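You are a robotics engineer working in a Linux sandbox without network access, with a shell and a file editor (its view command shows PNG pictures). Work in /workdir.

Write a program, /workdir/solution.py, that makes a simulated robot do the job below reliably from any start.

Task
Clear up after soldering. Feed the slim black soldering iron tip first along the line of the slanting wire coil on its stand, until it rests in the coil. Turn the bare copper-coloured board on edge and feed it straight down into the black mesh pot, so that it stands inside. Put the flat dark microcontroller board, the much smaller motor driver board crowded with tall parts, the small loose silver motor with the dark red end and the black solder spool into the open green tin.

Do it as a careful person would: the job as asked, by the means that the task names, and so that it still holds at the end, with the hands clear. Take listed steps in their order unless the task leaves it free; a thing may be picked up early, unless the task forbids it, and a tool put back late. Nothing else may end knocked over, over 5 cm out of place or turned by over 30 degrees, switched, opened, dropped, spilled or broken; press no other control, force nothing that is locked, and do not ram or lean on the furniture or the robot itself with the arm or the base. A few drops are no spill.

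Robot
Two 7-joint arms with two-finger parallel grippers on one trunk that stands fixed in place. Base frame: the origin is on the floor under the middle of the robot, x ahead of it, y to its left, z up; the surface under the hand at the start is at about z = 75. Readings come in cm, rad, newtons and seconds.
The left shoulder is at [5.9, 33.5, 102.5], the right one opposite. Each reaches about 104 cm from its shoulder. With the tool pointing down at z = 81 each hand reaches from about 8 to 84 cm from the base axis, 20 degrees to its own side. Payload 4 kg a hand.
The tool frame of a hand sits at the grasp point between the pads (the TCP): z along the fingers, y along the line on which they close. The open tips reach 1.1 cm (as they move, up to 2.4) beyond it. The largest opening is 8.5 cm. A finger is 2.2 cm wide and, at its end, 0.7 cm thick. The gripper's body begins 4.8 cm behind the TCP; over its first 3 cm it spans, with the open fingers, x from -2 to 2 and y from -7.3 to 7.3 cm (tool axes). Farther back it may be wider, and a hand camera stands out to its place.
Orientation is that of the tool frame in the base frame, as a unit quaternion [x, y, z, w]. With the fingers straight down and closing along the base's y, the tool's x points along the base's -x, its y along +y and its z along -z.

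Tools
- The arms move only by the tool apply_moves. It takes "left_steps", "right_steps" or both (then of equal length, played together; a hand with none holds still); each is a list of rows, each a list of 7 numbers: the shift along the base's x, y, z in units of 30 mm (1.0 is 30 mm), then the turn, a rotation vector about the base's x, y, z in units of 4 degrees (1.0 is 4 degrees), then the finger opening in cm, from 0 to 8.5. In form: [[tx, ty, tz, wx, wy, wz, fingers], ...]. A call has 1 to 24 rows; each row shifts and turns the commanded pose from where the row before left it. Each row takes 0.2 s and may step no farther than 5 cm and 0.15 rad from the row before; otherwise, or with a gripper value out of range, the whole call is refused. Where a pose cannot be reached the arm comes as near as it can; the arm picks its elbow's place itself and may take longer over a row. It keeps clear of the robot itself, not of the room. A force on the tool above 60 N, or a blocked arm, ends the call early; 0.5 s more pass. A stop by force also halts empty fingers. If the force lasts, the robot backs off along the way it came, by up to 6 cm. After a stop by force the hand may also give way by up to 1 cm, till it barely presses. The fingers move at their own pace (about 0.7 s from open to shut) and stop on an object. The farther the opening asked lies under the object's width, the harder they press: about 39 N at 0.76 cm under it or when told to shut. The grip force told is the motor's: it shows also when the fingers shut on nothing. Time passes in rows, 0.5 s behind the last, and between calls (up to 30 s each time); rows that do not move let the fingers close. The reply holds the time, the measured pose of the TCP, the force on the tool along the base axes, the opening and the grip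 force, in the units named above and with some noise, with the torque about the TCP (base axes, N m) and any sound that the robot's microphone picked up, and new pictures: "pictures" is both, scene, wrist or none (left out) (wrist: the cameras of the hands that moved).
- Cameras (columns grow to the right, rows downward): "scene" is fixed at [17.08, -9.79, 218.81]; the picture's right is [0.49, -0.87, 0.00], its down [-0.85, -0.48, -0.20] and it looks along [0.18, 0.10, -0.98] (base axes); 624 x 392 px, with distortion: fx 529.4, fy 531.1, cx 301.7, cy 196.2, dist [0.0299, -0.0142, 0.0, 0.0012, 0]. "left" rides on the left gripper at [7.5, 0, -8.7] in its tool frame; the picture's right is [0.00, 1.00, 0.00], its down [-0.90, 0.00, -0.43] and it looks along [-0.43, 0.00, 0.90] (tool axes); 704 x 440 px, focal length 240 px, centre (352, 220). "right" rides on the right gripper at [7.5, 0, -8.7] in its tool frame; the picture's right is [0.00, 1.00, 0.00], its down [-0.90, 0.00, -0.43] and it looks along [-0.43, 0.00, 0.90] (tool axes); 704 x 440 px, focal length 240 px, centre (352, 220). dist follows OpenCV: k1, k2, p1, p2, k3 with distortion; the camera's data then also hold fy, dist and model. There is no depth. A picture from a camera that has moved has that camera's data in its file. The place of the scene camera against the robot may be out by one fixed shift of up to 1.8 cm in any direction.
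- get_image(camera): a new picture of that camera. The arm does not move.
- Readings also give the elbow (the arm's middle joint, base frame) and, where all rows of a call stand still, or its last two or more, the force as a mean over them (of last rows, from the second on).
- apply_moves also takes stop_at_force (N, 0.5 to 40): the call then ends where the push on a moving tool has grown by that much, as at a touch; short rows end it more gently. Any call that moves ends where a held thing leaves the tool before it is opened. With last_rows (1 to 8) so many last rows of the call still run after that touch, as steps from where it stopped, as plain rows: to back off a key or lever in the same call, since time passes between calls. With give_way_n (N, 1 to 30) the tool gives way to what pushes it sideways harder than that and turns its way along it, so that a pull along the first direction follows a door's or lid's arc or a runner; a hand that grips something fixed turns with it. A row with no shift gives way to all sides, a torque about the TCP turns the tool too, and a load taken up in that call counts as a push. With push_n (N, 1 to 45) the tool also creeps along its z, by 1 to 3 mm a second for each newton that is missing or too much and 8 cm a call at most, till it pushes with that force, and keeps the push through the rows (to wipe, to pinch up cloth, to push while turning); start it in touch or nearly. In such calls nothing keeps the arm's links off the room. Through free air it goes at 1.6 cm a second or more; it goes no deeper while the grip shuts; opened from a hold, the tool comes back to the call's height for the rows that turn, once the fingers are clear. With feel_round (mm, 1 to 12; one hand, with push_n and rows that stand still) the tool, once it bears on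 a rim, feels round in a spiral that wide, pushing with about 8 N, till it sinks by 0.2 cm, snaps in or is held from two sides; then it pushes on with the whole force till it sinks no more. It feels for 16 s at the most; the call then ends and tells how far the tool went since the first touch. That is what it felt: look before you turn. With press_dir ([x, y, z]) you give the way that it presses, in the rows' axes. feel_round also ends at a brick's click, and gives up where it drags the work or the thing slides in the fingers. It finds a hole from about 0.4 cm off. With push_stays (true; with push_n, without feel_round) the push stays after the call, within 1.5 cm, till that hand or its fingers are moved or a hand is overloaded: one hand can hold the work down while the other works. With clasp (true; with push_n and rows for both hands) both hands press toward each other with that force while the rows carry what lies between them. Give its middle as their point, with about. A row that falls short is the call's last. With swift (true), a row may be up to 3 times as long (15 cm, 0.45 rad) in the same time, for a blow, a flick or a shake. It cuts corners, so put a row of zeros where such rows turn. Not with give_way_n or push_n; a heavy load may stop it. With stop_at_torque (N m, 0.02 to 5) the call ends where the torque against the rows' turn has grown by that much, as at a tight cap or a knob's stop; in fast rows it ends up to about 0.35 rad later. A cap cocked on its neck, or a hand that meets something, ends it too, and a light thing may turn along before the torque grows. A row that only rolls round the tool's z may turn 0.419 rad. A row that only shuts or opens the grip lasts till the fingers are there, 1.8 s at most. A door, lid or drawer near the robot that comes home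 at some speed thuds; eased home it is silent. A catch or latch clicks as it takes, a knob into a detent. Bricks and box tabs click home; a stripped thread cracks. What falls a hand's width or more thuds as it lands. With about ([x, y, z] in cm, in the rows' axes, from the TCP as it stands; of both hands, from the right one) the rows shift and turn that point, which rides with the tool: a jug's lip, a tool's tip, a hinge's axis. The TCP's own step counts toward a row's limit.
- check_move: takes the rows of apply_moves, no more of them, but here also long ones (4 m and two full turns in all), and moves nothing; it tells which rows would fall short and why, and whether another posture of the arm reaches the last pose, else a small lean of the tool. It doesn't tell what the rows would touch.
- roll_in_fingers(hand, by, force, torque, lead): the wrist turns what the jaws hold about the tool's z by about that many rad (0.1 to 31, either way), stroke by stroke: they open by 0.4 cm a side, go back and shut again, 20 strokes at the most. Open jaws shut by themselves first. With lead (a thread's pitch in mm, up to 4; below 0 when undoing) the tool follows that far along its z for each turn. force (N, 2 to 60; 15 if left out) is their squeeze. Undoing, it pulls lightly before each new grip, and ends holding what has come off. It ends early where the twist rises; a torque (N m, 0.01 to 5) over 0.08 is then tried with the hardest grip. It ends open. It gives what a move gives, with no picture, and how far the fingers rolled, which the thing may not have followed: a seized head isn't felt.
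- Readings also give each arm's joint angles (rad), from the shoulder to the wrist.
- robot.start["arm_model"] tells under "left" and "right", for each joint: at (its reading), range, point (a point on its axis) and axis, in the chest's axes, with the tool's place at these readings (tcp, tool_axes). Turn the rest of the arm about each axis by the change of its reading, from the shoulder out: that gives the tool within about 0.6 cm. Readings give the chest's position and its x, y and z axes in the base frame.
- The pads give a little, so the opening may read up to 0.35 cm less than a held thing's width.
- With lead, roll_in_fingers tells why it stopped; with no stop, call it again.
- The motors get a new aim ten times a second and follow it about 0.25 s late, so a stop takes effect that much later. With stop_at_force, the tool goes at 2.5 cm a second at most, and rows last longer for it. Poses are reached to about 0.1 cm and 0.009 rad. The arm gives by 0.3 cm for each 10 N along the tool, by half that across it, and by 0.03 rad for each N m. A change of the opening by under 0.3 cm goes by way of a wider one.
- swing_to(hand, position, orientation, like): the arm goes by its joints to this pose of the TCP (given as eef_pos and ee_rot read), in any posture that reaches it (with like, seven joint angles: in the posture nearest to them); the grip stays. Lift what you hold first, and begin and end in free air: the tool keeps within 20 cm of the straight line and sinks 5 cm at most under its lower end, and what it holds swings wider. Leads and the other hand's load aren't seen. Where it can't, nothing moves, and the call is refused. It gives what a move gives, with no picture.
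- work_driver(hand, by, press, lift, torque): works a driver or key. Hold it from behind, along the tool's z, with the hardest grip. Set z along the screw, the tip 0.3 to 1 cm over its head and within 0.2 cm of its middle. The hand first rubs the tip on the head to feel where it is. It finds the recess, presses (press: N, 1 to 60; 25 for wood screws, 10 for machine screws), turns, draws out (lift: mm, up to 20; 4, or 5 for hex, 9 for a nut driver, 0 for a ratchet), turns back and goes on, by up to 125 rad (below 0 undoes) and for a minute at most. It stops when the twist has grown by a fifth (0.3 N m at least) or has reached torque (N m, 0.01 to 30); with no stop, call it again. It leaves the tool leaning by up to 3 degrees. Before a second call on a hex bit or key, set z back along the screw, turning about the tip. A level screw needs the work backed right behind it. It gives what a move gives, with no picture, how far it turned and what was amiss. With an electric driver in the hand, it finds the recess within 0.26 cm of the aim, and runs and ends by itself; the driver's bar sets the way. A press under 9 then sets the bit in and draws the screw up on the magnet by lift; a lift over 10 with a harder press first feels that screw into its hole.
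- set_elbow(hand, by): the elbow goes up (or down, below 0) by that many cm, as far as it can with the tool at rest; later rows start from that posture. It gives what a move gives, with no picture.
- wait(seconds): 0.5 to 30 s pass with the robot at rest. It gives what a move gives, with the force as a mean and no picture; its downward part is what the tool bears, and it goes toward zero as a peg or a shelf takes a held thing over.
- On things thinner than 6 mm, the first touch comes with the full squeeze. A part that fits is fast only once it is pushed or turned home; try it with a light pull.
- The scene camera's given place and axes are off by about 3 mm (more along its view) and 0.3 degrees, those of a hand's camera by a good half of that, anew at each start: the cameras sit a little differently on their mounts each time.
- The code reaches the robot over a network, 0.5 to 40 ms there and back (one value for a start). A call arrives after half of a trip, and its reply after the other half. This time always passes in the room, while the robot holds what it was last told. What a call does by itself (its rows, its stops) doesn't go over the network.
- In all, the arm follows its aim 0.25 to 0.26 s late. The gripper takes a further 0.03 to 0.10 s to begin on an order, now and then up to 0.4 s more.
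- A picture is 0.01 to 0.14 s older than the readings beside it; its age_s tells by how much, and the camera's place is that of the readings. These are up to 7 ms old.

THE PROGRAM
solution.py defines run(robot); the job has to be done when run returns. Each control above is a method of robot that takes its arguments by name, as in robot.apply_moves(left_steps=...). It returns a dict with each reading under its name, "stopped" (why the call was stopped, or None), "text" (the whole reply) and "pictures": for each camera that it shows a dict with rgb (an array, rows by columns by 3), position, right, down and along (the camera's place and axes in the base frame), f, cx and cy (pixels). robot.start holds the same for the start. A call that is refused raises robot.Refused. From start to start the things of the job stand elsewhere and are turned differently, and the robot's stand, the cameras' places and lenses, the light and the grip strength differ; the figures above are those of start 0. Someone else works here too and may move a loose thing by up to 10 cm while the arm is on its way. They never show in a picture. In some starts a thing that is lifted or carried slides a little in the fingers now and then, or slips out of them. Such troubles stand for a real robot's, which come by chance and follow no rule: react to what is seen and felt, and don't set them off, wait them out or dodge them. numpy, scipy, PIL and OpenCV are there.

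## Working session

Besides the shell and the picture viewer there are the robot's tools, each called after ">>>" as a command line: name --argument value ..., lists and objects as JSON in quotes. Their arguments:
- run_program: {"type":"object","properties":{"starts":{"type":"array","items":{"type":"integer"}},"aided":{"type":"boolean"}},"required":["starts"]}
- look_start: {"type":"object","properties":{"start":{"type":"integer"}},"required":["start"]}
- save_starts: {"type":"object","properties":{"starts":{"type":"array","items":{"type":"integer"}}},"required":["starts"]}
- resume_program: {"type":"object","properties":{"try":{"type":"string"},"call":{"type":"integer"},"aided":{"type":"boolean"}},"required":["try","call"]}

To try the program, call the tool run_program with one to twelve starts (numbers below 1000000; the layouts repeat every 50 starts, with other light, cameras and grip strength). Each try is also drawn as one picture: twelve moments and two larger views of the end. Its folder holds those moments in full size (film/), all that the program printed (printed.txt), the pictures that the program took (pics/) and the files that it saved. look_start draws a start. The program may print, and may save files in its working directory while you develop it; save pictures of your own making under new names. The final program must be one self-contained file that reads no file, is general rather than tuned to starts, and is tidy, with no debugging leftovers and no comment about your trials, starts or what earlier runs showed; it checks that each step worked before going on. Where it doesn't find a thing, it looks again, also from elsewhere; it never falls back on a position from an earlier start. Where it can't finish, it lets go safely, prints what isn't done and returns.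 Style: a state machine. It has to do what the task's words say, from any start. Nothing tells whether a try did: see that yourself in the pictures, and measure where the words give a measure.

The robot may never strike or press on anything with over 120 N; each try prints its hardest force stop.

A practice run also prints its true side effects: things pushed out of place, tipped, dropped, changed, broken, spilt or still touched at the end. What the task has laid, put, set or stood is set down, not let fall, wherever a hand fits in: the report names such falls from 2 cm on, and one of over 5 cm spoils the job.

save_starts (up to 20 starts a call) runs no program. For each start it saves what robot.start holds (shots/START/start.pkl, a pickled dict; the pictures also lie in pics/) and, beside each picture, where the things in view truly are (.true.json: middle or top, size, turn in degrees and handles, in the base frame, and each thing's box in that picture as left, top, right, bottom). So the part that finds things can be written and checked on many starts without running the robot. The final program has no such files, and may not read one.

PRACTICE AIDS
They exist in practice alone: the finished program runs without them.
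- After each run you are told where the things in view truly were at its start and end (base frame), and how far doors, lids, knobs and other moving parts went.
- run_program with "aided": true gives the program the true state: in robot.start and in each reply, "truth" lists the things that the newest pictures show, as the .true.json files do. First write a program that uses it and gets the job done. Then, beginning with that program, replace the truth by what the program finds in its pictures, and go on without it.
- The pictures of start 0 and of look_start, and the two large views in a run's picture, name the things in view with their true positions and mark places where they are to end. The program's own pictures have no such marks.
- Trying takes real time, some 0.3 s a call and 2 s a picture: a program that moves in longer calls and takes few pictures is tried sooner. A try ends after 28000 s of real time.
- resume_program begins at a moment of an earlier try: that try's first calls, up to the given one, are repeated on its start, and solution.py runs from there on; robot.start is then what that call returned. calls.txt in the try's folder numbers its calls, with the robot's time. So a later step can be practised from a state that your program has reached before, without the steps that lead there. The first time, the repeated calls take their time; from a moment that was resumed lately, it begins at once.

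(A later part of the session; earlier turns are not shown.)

```bash
cd /workdir; cat src/b_models.py | cut -c1-190
```

```text
# ---------------------------------------------------------------- what the things look like

@dataclass(frozen=True)
class Mark:
    """Points, at one height in a thing's own frame, where a cue is expected (or ruled out)."""
    cue: str
    z: float
    points: np.ndarray
    weight: float = 1.0
    normals: np.ndarray = None                  # directions across an edge, in rad
    absent: bool = False


def segment(a, b, spacing=0.12):
    count = max(2, int(np.linalg.norm(np.subtract(b, a)) / spacing))
    return np.linspace(a, b, count)


def edges(z, lines, weight=1.0, absent=False):
    parts = [segment(a, b) for a, b in lines]
    normals = [np.full(len(p), np.arctan2(*(p[-1] - p[0])[::-1]) + np.pi / 2) for p in parts]
    return Mark('edge', z, np.vstack(parts), weight, np.concatenate(normals), absent)


def outline(x, y, corner=0.0):
    """The sides of a rectangle with these half sizes."""
    a, b = x - corner, y - corner
    return [((-a, y), (a, y)), ((-a, -y), (a, -y)), ((x, -b), (x, b)), ((-x, -b), (-x, b))]


def circle(radius, spacing=0.12):
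    angles = np.linspace(0, 2 * np.pi, max(6, int(2 * np.pi * radius / spacing)), endpoint=False)
    return radius * np.column_stack([np.cos(angles), np.sin(angles)])


def rings(z, radii, weight=1.0):
    points = np.vstack([circle(r) for r in radii])
    return Mark('edge', z, points, weight, np.arctan2(points[:, 1], points[:, 0]))


def patch(cue, z, boxes, weight=1.0, absent=False):
    """A cue that fills boxes given as (x0, x1, y0, y1)."""
    points = []
    for x0, x1, y0, y1 in boxes:
        spacing = max(0.12, np.sqrt((x1 - x0) * (y1 - y0) / 600))
        xs, ys = (np.linspace(a, b, max(1, round((b - a) / spacing)) + 1) for a, b in ((x0, x1), (y0, y1)))
        points += itertools.product(xs, ys)
    return Mark(cue, z, np.array(points), weight, absent=absent)


def stroke(cue, z, lines, weight=1.0, absent=False):
    return Mark(cue, z, np.vstack([segment(a, b) for a, b in lines]), weight, absent=absent)


def border(cue, z, x, y, weight=1.0, absent=False):
    return stroke(cue, z, outline(x, y), weight, absent)


def hoop(cue, z, radii, weight=1.0, absent=False):
    return Mark(cue, z, np.vstack([circle(r) for r in radii]), weight, absent=absent)


@dataclass(frozen=True, eq=False)
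class Model:
    """A thing in one of its resting positions; its frame is under its middle, on the surface."""
    name: str
    size: tuple
    marks: tuple
    period: float                               # turn after which it looks the same; 0 if round
    sure: float                                 # score from which a match counts
    round: bool = False
    tumbled: bool = False                       # whether it only comes to lie like this by a fall

    @property
    def radius(self):
        return max(np.linalg.norm(m.points, axis=1).max() for m in self.marks)


COIL_SLANT = 55.0
COIL_AXIS = np.array([np.cos(np.radians(COIL_SLANT)), 0.0, np.sin(np.radians(COIL_SLANT))])
COIL_SEAT = np.array([-1.89, 0.0, 1.2])         # where the tip comes to rest, in the stand's frame
COIL_LENGTH = 5.7
COIL_MOUTH = COIL_SEAT + COIL_LENGTH * COIL_AXIS


def coil_slice(z, half):
    x = COIL_SEAT[0] + (z - COIL_SEAT[2]) / np.tan(np.radians(COIL_SLANT))
    return patch('brass', z, [(x - half, x + half, -half, half)], 0.6)


def blade_edges(z, side):
    """The leading or trailing edges of the drone's propeller, which reaches out over the bench."""
    widths = ((1.8, 0.5), (4.0, 0.9), (5.8, 1.15), (7.5, 1.05), (9.4, 0.72), (11.0, 0.25))
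    return edges(z, [((end * a[0], end * side * a[1]), (end * b[0], end * side * b[1]))
                     for end in (1, -1) for a, b in zip(widths, widths[1:])])


MODELS = [
    Model('tin', (17.0, 13.0, 5.0), (
        edges(5.0, outline(8.4, 6.4, 0.8)),
        patch('green', 3.5, [(-8, 8, -6, 6)]),
        border('green', 5.0, 8.0, 6.0),
        border('green', 5.0, 9.1, 7.1, absent=True)), 180, 0.55),
    Model('board', (5.0, 6.6, 0.16), (
        edges(0.16, outline(2.5, 3.3)),
        patch('copper', 0.16, [(-2.3, 2.3, -3.1, 3.1)]),
        border('copper', 0.16, 2.3, 3.1),
        border('copper', 0.16, 2.9, 3.7, 2, absent=True)), 180, 0.6),
    Model('pot', (8.0, 8.0, 9.8), (
        rings(9.8, (3.72, 4.0), 3),
        rings(0.3, (3.75, 3.95)),
        hoop('coloured', 9.8, (3.86,), 2, absent=True)), 0, 0.33, round=True),
    Model('stand', (6.0, 3.0, 6.4), (
        edges(0.3, outline(3.0, 1.5)),
        coil_slice(2.05, 0.4), coil_slice(3.5, 0.5), coil_slice(5.0, 0.6),
        border('brass', 3.5, 3.4, 2.2, 2, absent=True)), 360, 0.55),
    Model('iron', (12.5, 1.3, 1.3), (
        edges(0.65, [((-5.8, 0.6), (-0.5, 0.66)), ((0.8, 0.52), (3.3, 0.52))], 0.7),
        edges(0.65, [((-5.8, -0.6), (-0.5, -0.66)), ((0.8, -0.52), (3.3, -0.52))], 0.7),
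        edges(0.65, [((3.8, y), (6.0, y / 3)) for y in (-0.2, 0.2)]),
        edges(0.65, [((3.55, -0.5), (3.55, 0.5))], 0.5),
        edges(0.65, [((-6.25, -0.3), (-6.25, 0.3))], 0.3),
        stroke('white', 0.65, [((3.7, 0), (6.0, 0))], 0.7),
        stroke('dark', 0.65, [((-1.0, y), (3.3, y)) for y in (-0.36, 0.36)], 0.7),
        edges(0.65, [((4.0, y), (6.0, y)) for y in (-0.65, 0.65)], absent=True),
        edges(0.65, [((6.6, y), (7.6, y)) for y in (-0.2, 0.2)], absent=True),
        edges(0.65, [((-7.6, y), (-6.7, y)) for y in (-0.6, -0.2, 0.2, 0.6)], absent=True),
        edges(0.65, [((-6.0, y), (6.0, y)) for y in (-1.4, 1.4)], absent=True),
        stroke('white', 0.65, [((6.6, 0), (7.6, 0))], absent=True),
        stroke('busy', 0.65, [((4.2, y), (6.0, y)) for y in (-0.65, 0.65)], 2, absent=True),
        stroke('coloured', 0.65, [((-6.0, 0), (6.0, 0))], 2, absent=True)), 360, 0.4),
    Model('controller', (5.6, 6.9, 1.4), (
        edges(0.3, outline(2.8, 3.45)),
        patch('blue', 0.3, [(-2.5, 2.5, -3.3, 2.9)]),
        border('blue', 0.3, 3.3, 3.95, 2, absent=True),
        patch('brass', 1.05, [(-2.7, -2.55, -1.1, 3.1)], 0.4),
        patch('brass', 1.05, [(2.55, 2.7, -1.1, 3.1)], 0.4),
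        patch('white', 0.65, [(-1.25, -0.45, -1.55, -1.25), (-0.2, 1.0, -2.15, -1.85),
                             (-1.5, -1.0, -3.3, -2.8)], 0.4)), 360, 0.36),
    Model('driver', (4.4, 2.4, 2.7), (
        patch('busy', 1.5, [(-1.6, 1.7, -0.8, 0.8)]),
        stroke('brass', 1.5, [((-1.85, 0.6), (-1.25, 0.0))]),
        stroke('brass', 2.05, [((-1.3, 0.0), (0.1, 0.85))]),
        stroke('brass', 2.4, [((0.7, 0.5), (1.1, 0.25)), ((1.2, -0.7), (1.4, -0.9))], 0.7),
        stroke('white', 2.4, [((-0.3, -0.55), (1.4, 0.0)), ((0.3, 0.2), (0.55, -0.25))]),
        stroke('white', 1.5, [((1.6, -0.1), (2.0, -0.1))], 0.5),
        patch('red', 0.65, [(-0.9, -0.3, 0.25, 0.6)], 0.4),
        patch('blue', 0.3, [(-1.1, 0.0, -1.1, -0.75), (0.0, 1.5, 0.9, 1.15)], 0.3),
        edges(0.3, [((-1.2, y), (1.5, y)) for y in (-1.2, 1.2)], 0.8),
        border('busy', 1.5, 2.9, 1.9, 2, absent=True),
        border('copper', 1.5, 2.9, 1.9, 3, absent=True),
        stroke('white', 2.05, [((-1.3, 0.0), (0.0, 0.8))], absent=True),
        stroke('brass', 2.4, [((-0.1, -0.5), (0.9, -0.2))], absent=True)), 360, 0.47),
    Model('motor', (2.4, 2.8, 2.4), (
        edges(1.5, [((x, -1.3), (x, 1.3)) for x in (-1.22, 1.22)]),
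        edges(1.5, [((x, 1.7), (x, 2.2)) for x in (-0.13, 0.13)], 0.12),
        patch('white', 2.05, [(-0.6, 0.6, -0.9, 1.25)], 0.8),
        patch('red', 2.05, [(-1.1, 1.1, -1.45, -1.1)]),
        edges(2.05, [((-0.9, y), (0.9, y)) for y in (-0.3, 0.2, 0.7)], absent=True),
        patch('coloured', 2.05, [(-0.8, 0.8, -0.6, 1.1)], 1.5, absent=True),
        patch('white', 1.5, [(-1.9, -1.6, -1.5, 1.5), (1.6, 1.9, -1.5, 1.5), (-1.2, 1.2, -2.0, -1.5)], 2, absent=True),
        patch('red', 2.05, [(-2.4, -1.7, -1.6, -0.9), (1.7, 2.4, -1.6, -0.9), (-1.0, 1.0, -2.8, -2.1), (-0.8, 0.8, -0.5, 1.1)],
              3, absent=True)), 360, 0.41),
    Model('spool', (4.4, 4.4, 3.4), (
        rings(2.05, (2.17,)),
        rings(2.05, (1.62,)),
        hoop('brass', 2.05, (0.12, 0.3), 0.7),
        hoop('dark', 2.05, (1.2, 1.9), 1.5),
        hoop('brass', 2.05, (1.2, 1.9), 2, absent=True)), 0, 0.55, round=True),
    Model('propeller', (22.8, 2.4, 24.3), (
        blade_edges(22.0, -1),
        blade_edges(22.6, 1),
        hoop('brass', 20.0, (0.9, 1.2), 0.7),
        stroke('coloured', 22.6, [((3 * x, 0), (9 * x, 0)) for x in (1, -1)], absent=True),
        stroke('busy', 22.6, [((6 * x, 0), (9 * x, 0)) for x in (1, -1)], absent=True)), 180, 0.35),
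    Model('controller', (5.6, 6.9, 1.4), (      # on its back
        edges(1.2, outline(2.8, 3.45)),
        patch('blue', 1.2, [(-2.5, 2.5, -3.2, 3.2)]),
        patch('busy', 1.2, [(-1.8, 1.8, -1.8, 1.8)], 2, absent=True),
        border('blue', 1.2, 3.3, 3.95, 2, absent=True)), 180, 0.45, tumbled=True),
    Model('driver', (4.4, 4.4, 2.4), (          # on its side
        hoop('busy', 1.5, (0.4, 0.8, 1.2), 2),
        hoop('brass', 1.5, (0.4, 0.8, 1.2, 1.6), 0.3),
        hoop('white', 1.5, (0.4, 0.8, 1.2, 1.6), 0.3),
        hoop('busy', 1.5, (2.5, 3.0), 6, absent=True)), 0, 0.4, round=True, tumbled=True),
    Model('motor', (2.4, 2.4, 2.8), (           # on its end
        rings(2.7, (1.15,)),
        hoop('white', 2.7, (0.4, 0.8)),
        hoop('busy', 2.7, (0.6,), absent=True),
        hoop('white', 2.7, (1.7, 2.0), 3, absent=True)), 0, 0.58, round=True, tumbled=True),
    Model('spool', (4.6, 4.6, 3.4), (           # on its head
        rings(2.3, (2.1,), 2),
        rings(2.3, (0.55,)),
        hoop('busy', 2.3, (1.1, 1.5), 3, absent=True),
        hoop('coloured', 2.3, (1.1, 1.5), 3, absent=True)), 0, 0.38, round=True, tumbled=True),
]


# Marks for things that don't lie level. The coil's are in the frame of the iron that rests in it.
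COIL_MARKS = (patch('brass', 0.6, [(0.7, 3.3, -0.65, 0.65)]),
              stroke('brass', 0.6, [((0.5, y), (3.5, y)) for y in (-1.1, 1.1)], 2, absent=True),
              stroke('brass', 0.6, [((0.0, -0.6), (0.0, 0.6))], 2, absent=True))
HANDLE_MARKS = (edges(0.6, [((-5.6, 0.62), (-0.2, 0.64))]),
                edges(0.6, [((-5.6, -0.62), (-0.2, -0.64))]),
                edges(0.6, [((-6.25, -0.3), (-6.25, 0.3))], 0.3),
                edges(0.6, [((-5.6, y), (-0.2, y)) for y in (-1.4, 1.4)], absent=True))
SHADED_BOARD_MARKS = (patch('coloured', 0.08, [(-2.3, 2.3, -3.1, 3.1)]),
                      border('coloured', 0.08, 2.2, 3.0),
                      border('coloured', 0.08, 3.0, 4.1, 2, absent=True))
```

```bash
cd /workdir; cat src/c_vision.py | cut -c1-190
```

```text
# ---------------------------------------------------------------- pictures

LAST_ROW = 336                                  # below this row a picture shows little but the gripper


class View:
    """A hand camera's picture, in log colours relative to the bench, with the camera's pose."""

    def __init__(self, picture, mount, bench_colour, opening, load=None):
        u, _, v = np.linalg.svd(np.column_stack([picture[k] for k in ('right', 'down', 'along')]))
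        self.nominal = Pose(np.array(picture['position'], float), u @ v)
        self.tool = self.nominal @ CAMERA.inverse()
        self.K = np.array([[picture['f'], 0, picture['cx'] - 0.5], [0, picture['f'], picture['cy'] - 0.5], [0, 0, 1]])
        self.rgb = picture['rgb'][:LAST_ROW + 2].copy()
        self.correct(mount, bench_colour)
        self.past_fingers = np.zeros(self.rgb.shape[:2], np.uint8)
        self.past_fingers[2:LAST_ROW, 2:-2] = 1
        for box, side in itertools.product(gripper_boxes(opening)[:6], (1, -1)):
            self.hide(self.past_fingers, self.tool.apply(corners(box) * (1, side, 1)), 5)
        self.free = self.past_fingers.copy()    # pixels that neither the hand nor its load hides
        if load:
            self.hide(self.free, (self.tool @ load.pose).apply(corners(bounds(load.model))), 10)

    def correct(self, mount, bench_colour):
        self.pose = self.nominal @ mount
        self.image = np.log((self.rgb / bench_colour + 0.15) / 1.15).astype(np.float32)

    def hide(self, mask, points, margin):
        hull = cv2.convexHull(np.clip(self.project(points), -3000, 3000).astype(np.int32))
        cv2.fillConvexPoly(mask, hull, 0)
        cv2.polylines(mask, [hull], True, 0, 2 * margin)

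    def project(self, points):
        q = self.pose.local(points) @ self.K.T
        return q[..., :2] / np.maximum(q[..., 2:], 1e-3)

    def rays(self, pixels, pose=None):
        return np.column_stack([pixels, np.ones(len(pixels))]) @ np.linalg.inv(self.K).T @ (pose or self.pose).R.T

    def hit(self, pixels, z, pose=None):
        """Where the rays through these pixels meet a level plane."""
        pose = pose or self.pose
        rays = self.rays(pixels, pose)
        return pose.p + rays * ((z - pose.p[2]) / rays[:, 2:])

    def homography(self, z):
        """Maps (x, y, 1) on a level plane to pixels."""
        return self.K @ self.pose.R.T @ np.column_stack([[1, 0, 0], [0, 1, 0], z * UP - self.pose.p])

    def footprint(self, z):
        """Bounds of what the camera sees steeply enough of a level plane."""
        rays = self.rays(np.mgrid[0:705:16, 0:LAST_ROW + 1:12].reshape(2, -1).T)
        rays = rays[rays[:, 2] < -0.55 * np.linalg.norm(rays, axis=1)]
        spots = self.pose.p[:2] + rays[:, :2] * (z - self.pose.p[2]) / rays[:, 2:]
        return (*(spots.min(axis=0) - 2), *(spots.max(axis=0) + 2)) if len(spots) else (0, 0, 0, 0)

    def flatten(self, z, grid):
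        """The picture laid on a level plane, and how far each cell of it is to be trusted."""
        to_pixels = self.homography(z) @ grid.matrix
        flags = cv2.WARP_INVERSE_MAP | cv2.INTER_LINEAR
        image = cv2.warpPerspective(self.image, to_pixels, grid.shape[::-1], flags=flags, borderMode=cv2.BORDER_REPLICATE)
        free = cv2.warpPerspective(self.free, to_pixels, grid.shape[::-1], flags=flags)
        dx, dy, dz = grid.xs[None, :] - self.pose.p[0], grid.ys[:, None] - self.pose.p[1], z - self.pose.p[2]
        ahead = dx * self.pose.R[0, 2] + dy * self.pose.R[1, 2] + dz * self.pose.R[2, 2] > 0
        steep = -dz / np.sqrt(dx ** 2 + dy ** 2 + dz ** 2)
        return image, (free * ahead * ramp(steep, 0.62, 0.95)).astype(np.float32)


class Grid:
    """Cells on a level plane; columns run along x, rows along y."""

    def __init__(self, x0, y0, x1, y1, per_cm):
        self.origin, self.per_cm = np.array([x0, y0], float), per_cm
        self.xs = x0 + np.arange(round((x1 - x0) * per_cm)) / per_cm
        self.ys = y0 + np.arange(round((y1 - y0) * per_cm)) / per_cm
        self.shape = len(self.ys), len(self.xs)
        self.matrix = np.array([[1 / per_cm, 0, x0], [0, 1 / per_cm, y0], [0, 0, 1]])

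    def crop(self, bounds):
        """The part of the grid within these bounds, and its cells."""
        (i0, i1), (j0, j1) = np.searchsorted(self.xs, bounds[::2]), np.searchsorted(self.ys, bounds[1::2])
        corners = self.origin + np.array([[i0, j0], [i1, j1]]) / self.per_cm
        return Grid(*corners.ravel(), self.per_cm), np.s_[j0:j1, i0:i1]

    def sample(self, image, points):
        cells = ((np.asarray(points)[:, :2] - self.origin) * self.per_cm).T[::-1]
        return ndimage.map_coordinates(image, cells, order=1, mode='nearest')


def bench_colour(views):
    """The usual colour of the bench in pictures that look down on it."""
    pixels = np.mgrid[8:700:8, 8:230:8].reshape(2, -1).T
    samples = []
    for view in views:
        x, y = view.hit(pixels, BENCH).T[:2]
        u, v = pixels[(x > 48) & (x < 72) & (abs(y) < 45)].T
        samples.append(view.rgb[v, u])
    return np.maximum(np.median(np.vstack(samples), axis=0), 5)


CUES = ('edge', 'edge45', 'busy', 'green', 'copper', 'blue', 'red', 'brass', 'white', 'dark', 'coloured')


def cue_maps(image, trust, per_cm):
    """How much each cell of a flattened picture looks like each of the things' materials."""
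    def top_hat(x, width):
        side = int(width * per_cm) | 1
        return cv2.morphologyEx(x, cv2.MORPH_TOPHAT, np.ones((side, side), np.uint8))

    light = cv2.transform(image, np.full((1, 3), 1 / 3))
    soft = cv2.GaussianBlur(image, (0, 0), 0.06 * per_cm)
    a, b = soft[..., 0] - soft[..., 1], soft[..., 2] - soft[..., 1]
    smooth = cv2.GaussianBlur(light, (0, 0), 0.05 * per_cm + 0.2)
    gx, gy = (cv2.Scharr(smooth, cv2.CV_32F, *d) for d in ((1, 0), (0, 1)))
    energy = gx * gx + gy * gy
    quiet = max(np.median(energy[trust > 0][::3]), 1e-6)
    edge = energy + 8 * quiet
    chroma = cv2.magnitude(a, b)
    return {
        'edge': (gx * gx - gy * gy) / edge,
        'edge45': 2 * gx * gy / edge,
        'busy': ramp(np.sqrt(energy) * per_cm / 32, 0.4, 1.6),
        'green': ramp(-a, 0.06, 0.14) * ramp(-b, 0.12, 0.25),
        'copper': ramp(a, 0.08, 0.18) * ramp(-b, 0.2, 0.32) * ramp(light, 0.45, 0.8),
        'blue': ramp(b - a, 0.06, 0.18) * ramp(b, -0.1, -0.02),
        'red': ramp(a, 0.08, 0.3) * ramp(a + b, 0.0, 0.15),
        'brass': ramp(top_hat(a - b, 2.4), 0.12, 0.45) * ramp(a - b, 0.1, 0.35),
        'white': ramp(top_hat(light, 3.4), 0.3, 0.8) * ramp(light, 0.2, 0.6) * ramp(chroma, 0.3, 0.18),
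        'dark': ramp(light, 0.75, 0.3),
        'coloured': ramp(chroma, 0.15, 0.3)}


@dataclass(frozen=True)
class Match:
    model: Model
    pose: Pose
    score: float
    seen: float = 1.0                           # the share of the thing that was in view

    @property
    def odds(self):
        return self.score / self.model.sure

    @property
    def sure(self):
        return self.odds >= 1


def combine(marks, values):
    """Weighted geometric mean over the expected marks, lowered by those that should be absent."""
    norm = sum(m.weight for m in marks if not m.absent)
    logs = [m.weight * np.log(np.clip(1 - v if m.absent else v + 0.02, 0.02, 1)) for m, v in zip(marks, values)]
    return np.exp(sum(logs) / norm)


def climb(score, start, step):
    """The nearest peak of a function of a few variables."""
    simplex = np.vstack([start, start + step * np.eye(len(start))])
    best = minimize(lambda v: -score(v), start, method='Nelder-Mead',
                    options=dict(initial_simplex=simplex, xatol=0.004, fatol=1e-4))
    return best.x, -best.fun


class Evidence:
    """Cues from several views, fused on level planes, and the search for things in them."""

    def __init__(self, views, area, per_cm):
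        self.views, self.grid, self.planes = views, Grid(*area, per_cm), {}

    def plane(self, z):
        """The cue maps at one height; the last few are kept."""
        z = round(z, 2)
        self.planes[z] = self.planes.pop(z, None) or self.fuse(z)
        if len(self.planes) > 6:
            del self.planes[next(iter(self.planes))]
        return self.planes[z]

    def fuse(self, z):
        total = np.full(self.grid.shape, 0.03, np.float32)
        sums = {cue: np.zeros_like(total) for cue in CUES}
        for view in self.views:
            part, cells = self.grid.crop(view.footprint(z))
            if min(part.shape) < 8:
                continue
            image, trust = view.flatten(z, part)
            if not trust.any():
                continue
            total[cells] += trust
            for cue, value in cue_maps(image, trust, self.grid.per_cm).items():
                sums[cue][cells] += value * trust
        return {cue: value / total for cue, value in sums.items()} | {'seen': 1 - 0.03 / total}

    @staticmethod
    def terms(mark, yaw):
        """A mark turned by yaw: its points and, for each cue map, the points' weights."""
        c, s = heading(yaw)[:2]
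        points = mark.points @ [[c, s], [-s, c]]
        share = np.full(len(points), 1 / len(points))
        if mark.normals is None:
            return points, {mark.cue: share}
        double = 2 * (mark.normals + np.radians(yaw))
        return points, {'edge': share * np.cos(double), 'edge45': share * np.sin(double)}

    def values(self, model, x, y, yaw, floor):
        """For each mark: its cue's mean where it is in view, and how much of it is."""
        values, shares = [], []
        for mark in model.marks:
            points, weights = self.terms(mark, yaw)
            plane, points = self.plane(floor + mark.z), points + (x, y)
            shares.append(self.grid.sample(plane['seen'], points).mean())
            values.append(sum(self.grid.sample(plane[c], points) @ w for c, w in weights.items()) / max(shares[-1], 0.2))
        return values, shares

    def polish(self, model, x, y, yaw, floor, thorough=False, stiffness=0.01):
        """The best match near this pose; a thorough search also tries the poses round it and the thing turned about."""
        lever = np.radians(model.radius)
        start = np.array([x, y, yaw * lever])

        def score(v):
            values = self.values(model, v[0], v[1], v[2] / lever, floor)[0]
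            return combine(model.marks, values) * (1 - stiffness * np.sum((v - start)[:2] ** 2))

        starts = [start]
        for about in np.arange(0, model.period, 180) if thorough else ():
            nearby = start + (0, 0, about * lever) + 0.35 * (np.array(list(np.ndindex(3, 3, 3))) - 1)
            starts += sorted(nearby, key=score)[-2:]
        (x, y, turned), top = max((climb(score, v, 0.15) for v in starts), key=lambda peak: peak[1])
        seen = np.mean(self.values(model, x, y, turned / lever, floor)[1])
        return Match(model, standing(x, y, turned / lever, floor), float(top), float(seen))

    def search(self, model, floor=BENCH, count=1, allowed=None):
        """The best matches of a model, the best first."""
        skip = max(1, round(self.grid.per_cm / 4))
        per_cm = self.grid.per_cm / skip
        xs, ys = np.meshgrid(self.grid.xs[::skip], self.grid.ys[::skip])
        pad = int(model.radius * per_cm) + 2
        coarse = {(cue, mark.z): np.pad(cv2.GaussianBlur(image, (0, 0), 0.4 * skip)[::skip, ::skip], pad)
                  for mark in model.marks for cue, image in self.plane(floor + mark.z).items() if cue.startswith(mark.cue)}
        steps = max(1, int(np.radians(model.period) * model.radius / 0.6))
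        best = best_yaw = 0
        for yaw in np.arange(steps) * model.period / steps:
            values = []
            for mark in model.marks:
                points, weights = self.terms(mark, yaw)
                chosen = np.unique(np.linspace(0, len(points) - 1, 31 if steps > 1 else 97).astype(int))
                cells = np.round(points[chosen] * per_cm).astype(int) + pad
                value = np.zeros(xs.shape, np.float32)
                for cue, weight in weights.items():
                    for (i, j), w in zip(cells, weight[chosen] * len(points) / len(chosen)):
                        cv2.scaleAdd(coarse[cue, mark.z][j:j + xs.shape[0], i:i + xs.shape[1]], w, value, value)
                values.append(value)
            score = combine(model.marks, values)
            best_yaw, best = np.where(score > best, yaw, best_yaw), np.maximum(score, best)
        if allowed is not None:
            best = best * allowed(xs, ys)
        matches = []
        for _ in range(count + 1):
            peak = np.unravel_index(best.argmax(), best.shape)
            if best[peak] > 0:
                matches.append(self.polish(model, xs[peak], ys[peak], best_yaw[peak], floor))
            best = best * (np.hypot(xs - xs[peak], ys - ys[peak]) > max(2.5, 0.7 * model.radius))
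        return sorted(matches, key=lambda m: -m.score * min(1, m.seen / 0.8))[:count]


def refined(match, views, per_cm, **options):
    """A match fitted anew to these views."""
    (x, y, z), half = match.pose.p, match.model.radius + 3
    evidence = Evidence(views, (x - half, y - half, x + half, y + half), per_cm)
    return evidence.polish(match.model, x, y, match.pose.yaw, z, **options)


class Sight:
    """Cues in one picture, for a thing that doesn't lie level."""

    def __init__(self, view, point):
        self.view = view
        per_cm = view.K[0, 0] / view.pose.local(point)[2]
        self.cues = cue_maps(view.image, view.past_fingers, per_cm) | {'seen': np.float32(view.past_fingers)}

    def values(self, marks, pose):
        values = []
        for mark in marks:
            points = np.column_stack([mark.points, np.full(len(mark.points), mark.z)])
            pixels = self.view.project(pose.apply(points))

            def at(cue):
                return ndimage.map_coordinates(self.cues[cue], pixels.T[::-1], order=1)

            value = at(mark.cue)
            if mark.normals is not None:
                along = np.column_stack([-np.sin(mark.normals), np.cos(mark.normals), 0 * mark.normals])
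                du, dv = (self.view.project(pose.apply(points + 0.05 * along)) - pixels).T
                double = 2 * np.arctan2(du, -dv)
                value = value * np.cos(double) + at('edge45') * np.sin(double)
            seen = at('seen')
            values.append(value @ seen / max(seen.sum(), 0.2 * len(seen)))
        return values

    def score(self, marks, pose):
        return float(combine(marks, self.values(marks, pose)))

    def facing(self, pose):
        """The pose of the iron or its coil, rolled about its line until the marks face the camera."""
        middle = pose.apply(SHOULDER * UP)
        y = unit(np.cross(self.view.pose.p - middle, pose.R[:, 0]))
        R = np.column_stack([pose.R[:, 0], y, np.cross(pose.R[:, 0], y)])
        return Pose(middle - R @ (SHOULDER * UP), R)

    def shift(self, marks, pose):
        """The level shift from this pose at which the marks show best, and how well they do."""
        def score(v):
            return self.score(marks, pose.shifted([*v, 0])) * ramp(np.hypot(*v), 1.8, 1.2)

        best, top = climb(score, np.array(max(itertools.product(np.linspace(-0.8, 0.8, 9), repeat=2), key=score)), 0.1)
        return np.array([*best, 0]), top


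def stereo_points(views, top=104.0):
    """Points on whatever rises from the bench, where neighbouring views agree on its height."""
    shrink = np.array([[0.5, 0, -0.25], [0, 0.5, -0.25], [0, 0, 1]])
    small = [cv2.resize(v.image.mean(axis=2)[:236], None, fx=0.5, fy=0.5, interpolation=cv2.INTER_AREA) for v in views]
    size = small[0].shape[::-1]

    def local(x):
        return cv2.blur(x, (5, 5))

    points = []
    for view, image in zip(views, small):
        near = np.argsort([np.linalg.norm(v.pose.p - view.pose.p) for v in views])[1:6]
        eye = view.pose.p[2]
        heights = eye - 1 / np.linspace(1 / (eye - BENCH + 3), 1 / (eye - top), 150)
        mean = local(image)
        spread = np.sqrt(np.maximum(local(image * image) - mean * mean, 0))
        volume = []
        for z in heights:
            likeness = []
            for k in near:
                to_other = shrink @ views[k].homography(z) @ np.linalg.inv(shrink @ view.homography(z))
                other = cv2.warpPerspective(small[k], to_other, size, flags=cv2.WARP_INVERSE_MAP | cv2.INTER_LINEAR, borderValue=9)
                other_mean = local(other)
                power = spread * spread + local(other * other) - other_mean * other_mean
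                match = 2 * (local(image * other) - mean * other_mean) / (power + 0.002)
                likeness.append(match - np.minimum(abs(mean - other_mean) * 1.5, 2))
            first = second = np.full(image.shape, -1, np.float32)
            for x in likeness:
                first, second = np.maximum(first, x), np.maximum(second, np.minimum(first, x))
            volume.append((first + second) / 2)
        volume = np.array(volume)
        level, best = volume.argmax(axis=0), volume.max(axis=0)
        rival = functools.reduce(np.maximum, (np.where(abs(k - level) > 4, layer, -1) for k, layer in enumerate(volume)))
        rows, cols = np.nonzero((spread > 0.05) & (best > 0.7) & (best - rival > 0.12) & (heights[level] > BENCH + 1.7))
        points.append(view.hit(np.column_stack([cols, rows]) * 2 + 0.5, heights[level[rows, cols]][:, None]))
    trees = [cKDTree(p) for p in points]
    cloud = np.vstack(points)
    witnesses = sum(np.isfinite(tree.query(cloud, distance_upper_bound=0.7)[0]) for tree in trees)
    return np.unique(np.round(cloud[witnesses >= 2] / 0.7), axis=0) * 0.7


def calibrate(views, centre):
    """How a camera sits on its mount, from the bench's grain seen by it from several sides."""
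    per_cm, half, slack = 14, 20, 11
    grid = Grid(centre[0] - 22, centre[1] - 22, centre[0] + 22, centre[1] + 22, per_cm)
    flats = []
    for view in views:
        image, trust = view.flatten(BENCH, grid)
        light = image.mean(axis=2)
        inside = cv2.erode((trust > 0.3).astype(np.uint8), np.ones((2 * (half + slack) + 1,) * 2, np.uint8), borderValue=0)
        flats.append((cv2.GaussianBlur(light, (0, 0), 1.4) - cv2.GaussianBlur(light, (0, 0), 7), inside))
    pairs = []
    for i, j in itertools.combinations(range(len(views)), 2):
        found = []
        for row, col in np.argwhere((flats[i][1] & flats[j][1])[::half, ::half]) * half:
            wide = half + slack
            piece = flats[i][0][row - half:row + half + 1, col - half:col + half + 1]
            fit = cv2.matchTemplate(flats[j][0][row - wide:row + wide + 1, col - wide:col + wide + 1], piece, cv2.TM_CCOEFF_NORMED)
            _, top, _, (u, v) = cv2.minMaxLoc(fit)
            if piece.std() < 0.06 and top > 0.7 and 0 < min(u, v) and max(u, v) < 2 * slack:
                du, dv = ((a - b) / (2 * (a + b - 2 * top)) for a, b in (fit[v, [u - 1, u + 1]], fit[[v - 1, v + 1], u]))
                here = np.array([grid.xs[col], grid.ys[row], BENCH])
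                there = here + np.array([u + du - slack, v + dv - slack, 0]) / per_cm
                found.append((views[i].project(here), views[j].project(there)))
        if found:
            pairs.append((views[i], views[j], np.array(found)))

    def mount(d):
        return Pose(d[:3], Rotation.from_rotvec(d[3:]).as_matrix())

    def misfit(d):
        parts = [d[:3] / 0.17, d[3:] / 0.003]
        for a, b, pixels in pairs:
            gaps = (a.hit(pixels[:, 0], BENCH, a.nominal @ mount(d)) - b.hit(pixels[:, 1], BENCH, b.nominal @ mount(d)))[:, :2] / 0.03
            parts.append((gaps / (1 + gaps ** 2) ** 0.25).ravel() * np.sqrt(6 / (len(pixels) + 5)))
        return np.concatenate(parts)

    fit = least_squares(misfit, np.zeros(6), x_scale=[1, 1, 1, 0.02, 0.02, 0.02])
    return mount(fit.x), sum(len(px) for _, _, px in pairs)
```

```bash
cd /workdir; cat tools/slips.py; python3 -m tools.slips 2>&1 | cut -c1-170 | tail -50
```

```text
import glob,re,collections,sys
picks=collections.Counter(); outs=collections.Counter(); miss=collections.Counter()
for d in sorted(glob.glob('runs/03[0-9]_start*')+glob.glob('runs/0[4-9]*_start*')):
    try: L=open(d+'/log.txt').read().split('\n')
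    except: continue
    st='';o='';last=None
    for l in L:
        m=re.match(r'\[(\d+)\] (\w+) (\w+)/(\w+)',l)
        if m: st,sub=m[2],m[4]
        m=re.match(r'\s+\[(\d+)\] fingers (\w+) (\S+) w(\S+) g(\S+)',l)
        if m and float(m[5])>8 and float(m[4])>0.08:
            k=sub+('/faces' if float(m[4])<0.3 else ''); picks[k]+=1; last=k; o+=f' {k[:3] if "/" not in k else "fac"}'
        if 'left the fingers' in l and last: outs[last]+=1; o+='!'+st[:6]
        if 'missed' in l: miss[sub]+=1; o+=' miss-'+sub[:3]
        if 'turned in' in l: o+='~'
    if '!' in o or 'miss' in o: print(d[5:],o)
print(picks,outs,miss,sep='\n')
035_start59  iro boa boa boa boa boa boa boa boa miss-boa boa con spo dri mot
035_start63  iro boa fac!feed_b con!place_ con spo!place_ dri mot
036_start56  miss-iro iro boa fac con spo dri mot
036_start64  miss-iro iro boa boa fac con spo dri mot
036_start67  iro boa boa!hand_o miss-con dri boa boa fac con spo dri mot
037_start68  miss-iro iro boa boa fac con spo dri mot
037_start69  iro boa!move_a miss-boa boa boa fac con spo dri!take_p dri dri dri mot mot mot
038_start81  iro boa fac!feed_b boa boa fac!feed_b boa fac con spo!take_p spo dri mot
038_start83  iro boa boa fac!feed_b con spo dri mot
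038_start85  miss-iro iro boa!hand_o boa fac con spo dri mot
038_start89  iro!aim_ir iro iro boa fac con spo dri mot
039_start101  miss-iro iro boa fac con spo dri mot
039_start102  iro miss-boa boa fac con spo dri mot mot
039_start103  iro boa miss-boa boa!hand_o boa!hand_o boa fac con spo dri mot
039_start105  iro boa!hand_o con spo dri!place_ dri mot
039_start106  iro boa!take_b boa fac con spo dri mot
039_start107  iro boa!hand_o boa fac con spo dri mot
040_start112  iro miss-boa boa!hand_o boa fac con spo dri!place_ dri
040_start114  iro boa!move_a boa!hand_o miss-boa boa fac con spo dri mot
040_start116  miss-iro iro boa fac con spo dri mot
040_start117  iro miss-boa con miss-boa boa boa!hand_o boa!hand_o boa boa fac con spo dri mot
Counter({'board': 96, 'controller': 59, 'driver': 59, 'iron': 55, 'motor': 55, 'spool': 54, 'board/faces': 53})
Counter({'board': 13, 'board/faces': 4, 'driver': 3, 'spool': 2, 'controller': 1, 'iron': 1})
Counter({'board': 8, 'iron': 6, 'controller': 1})
```

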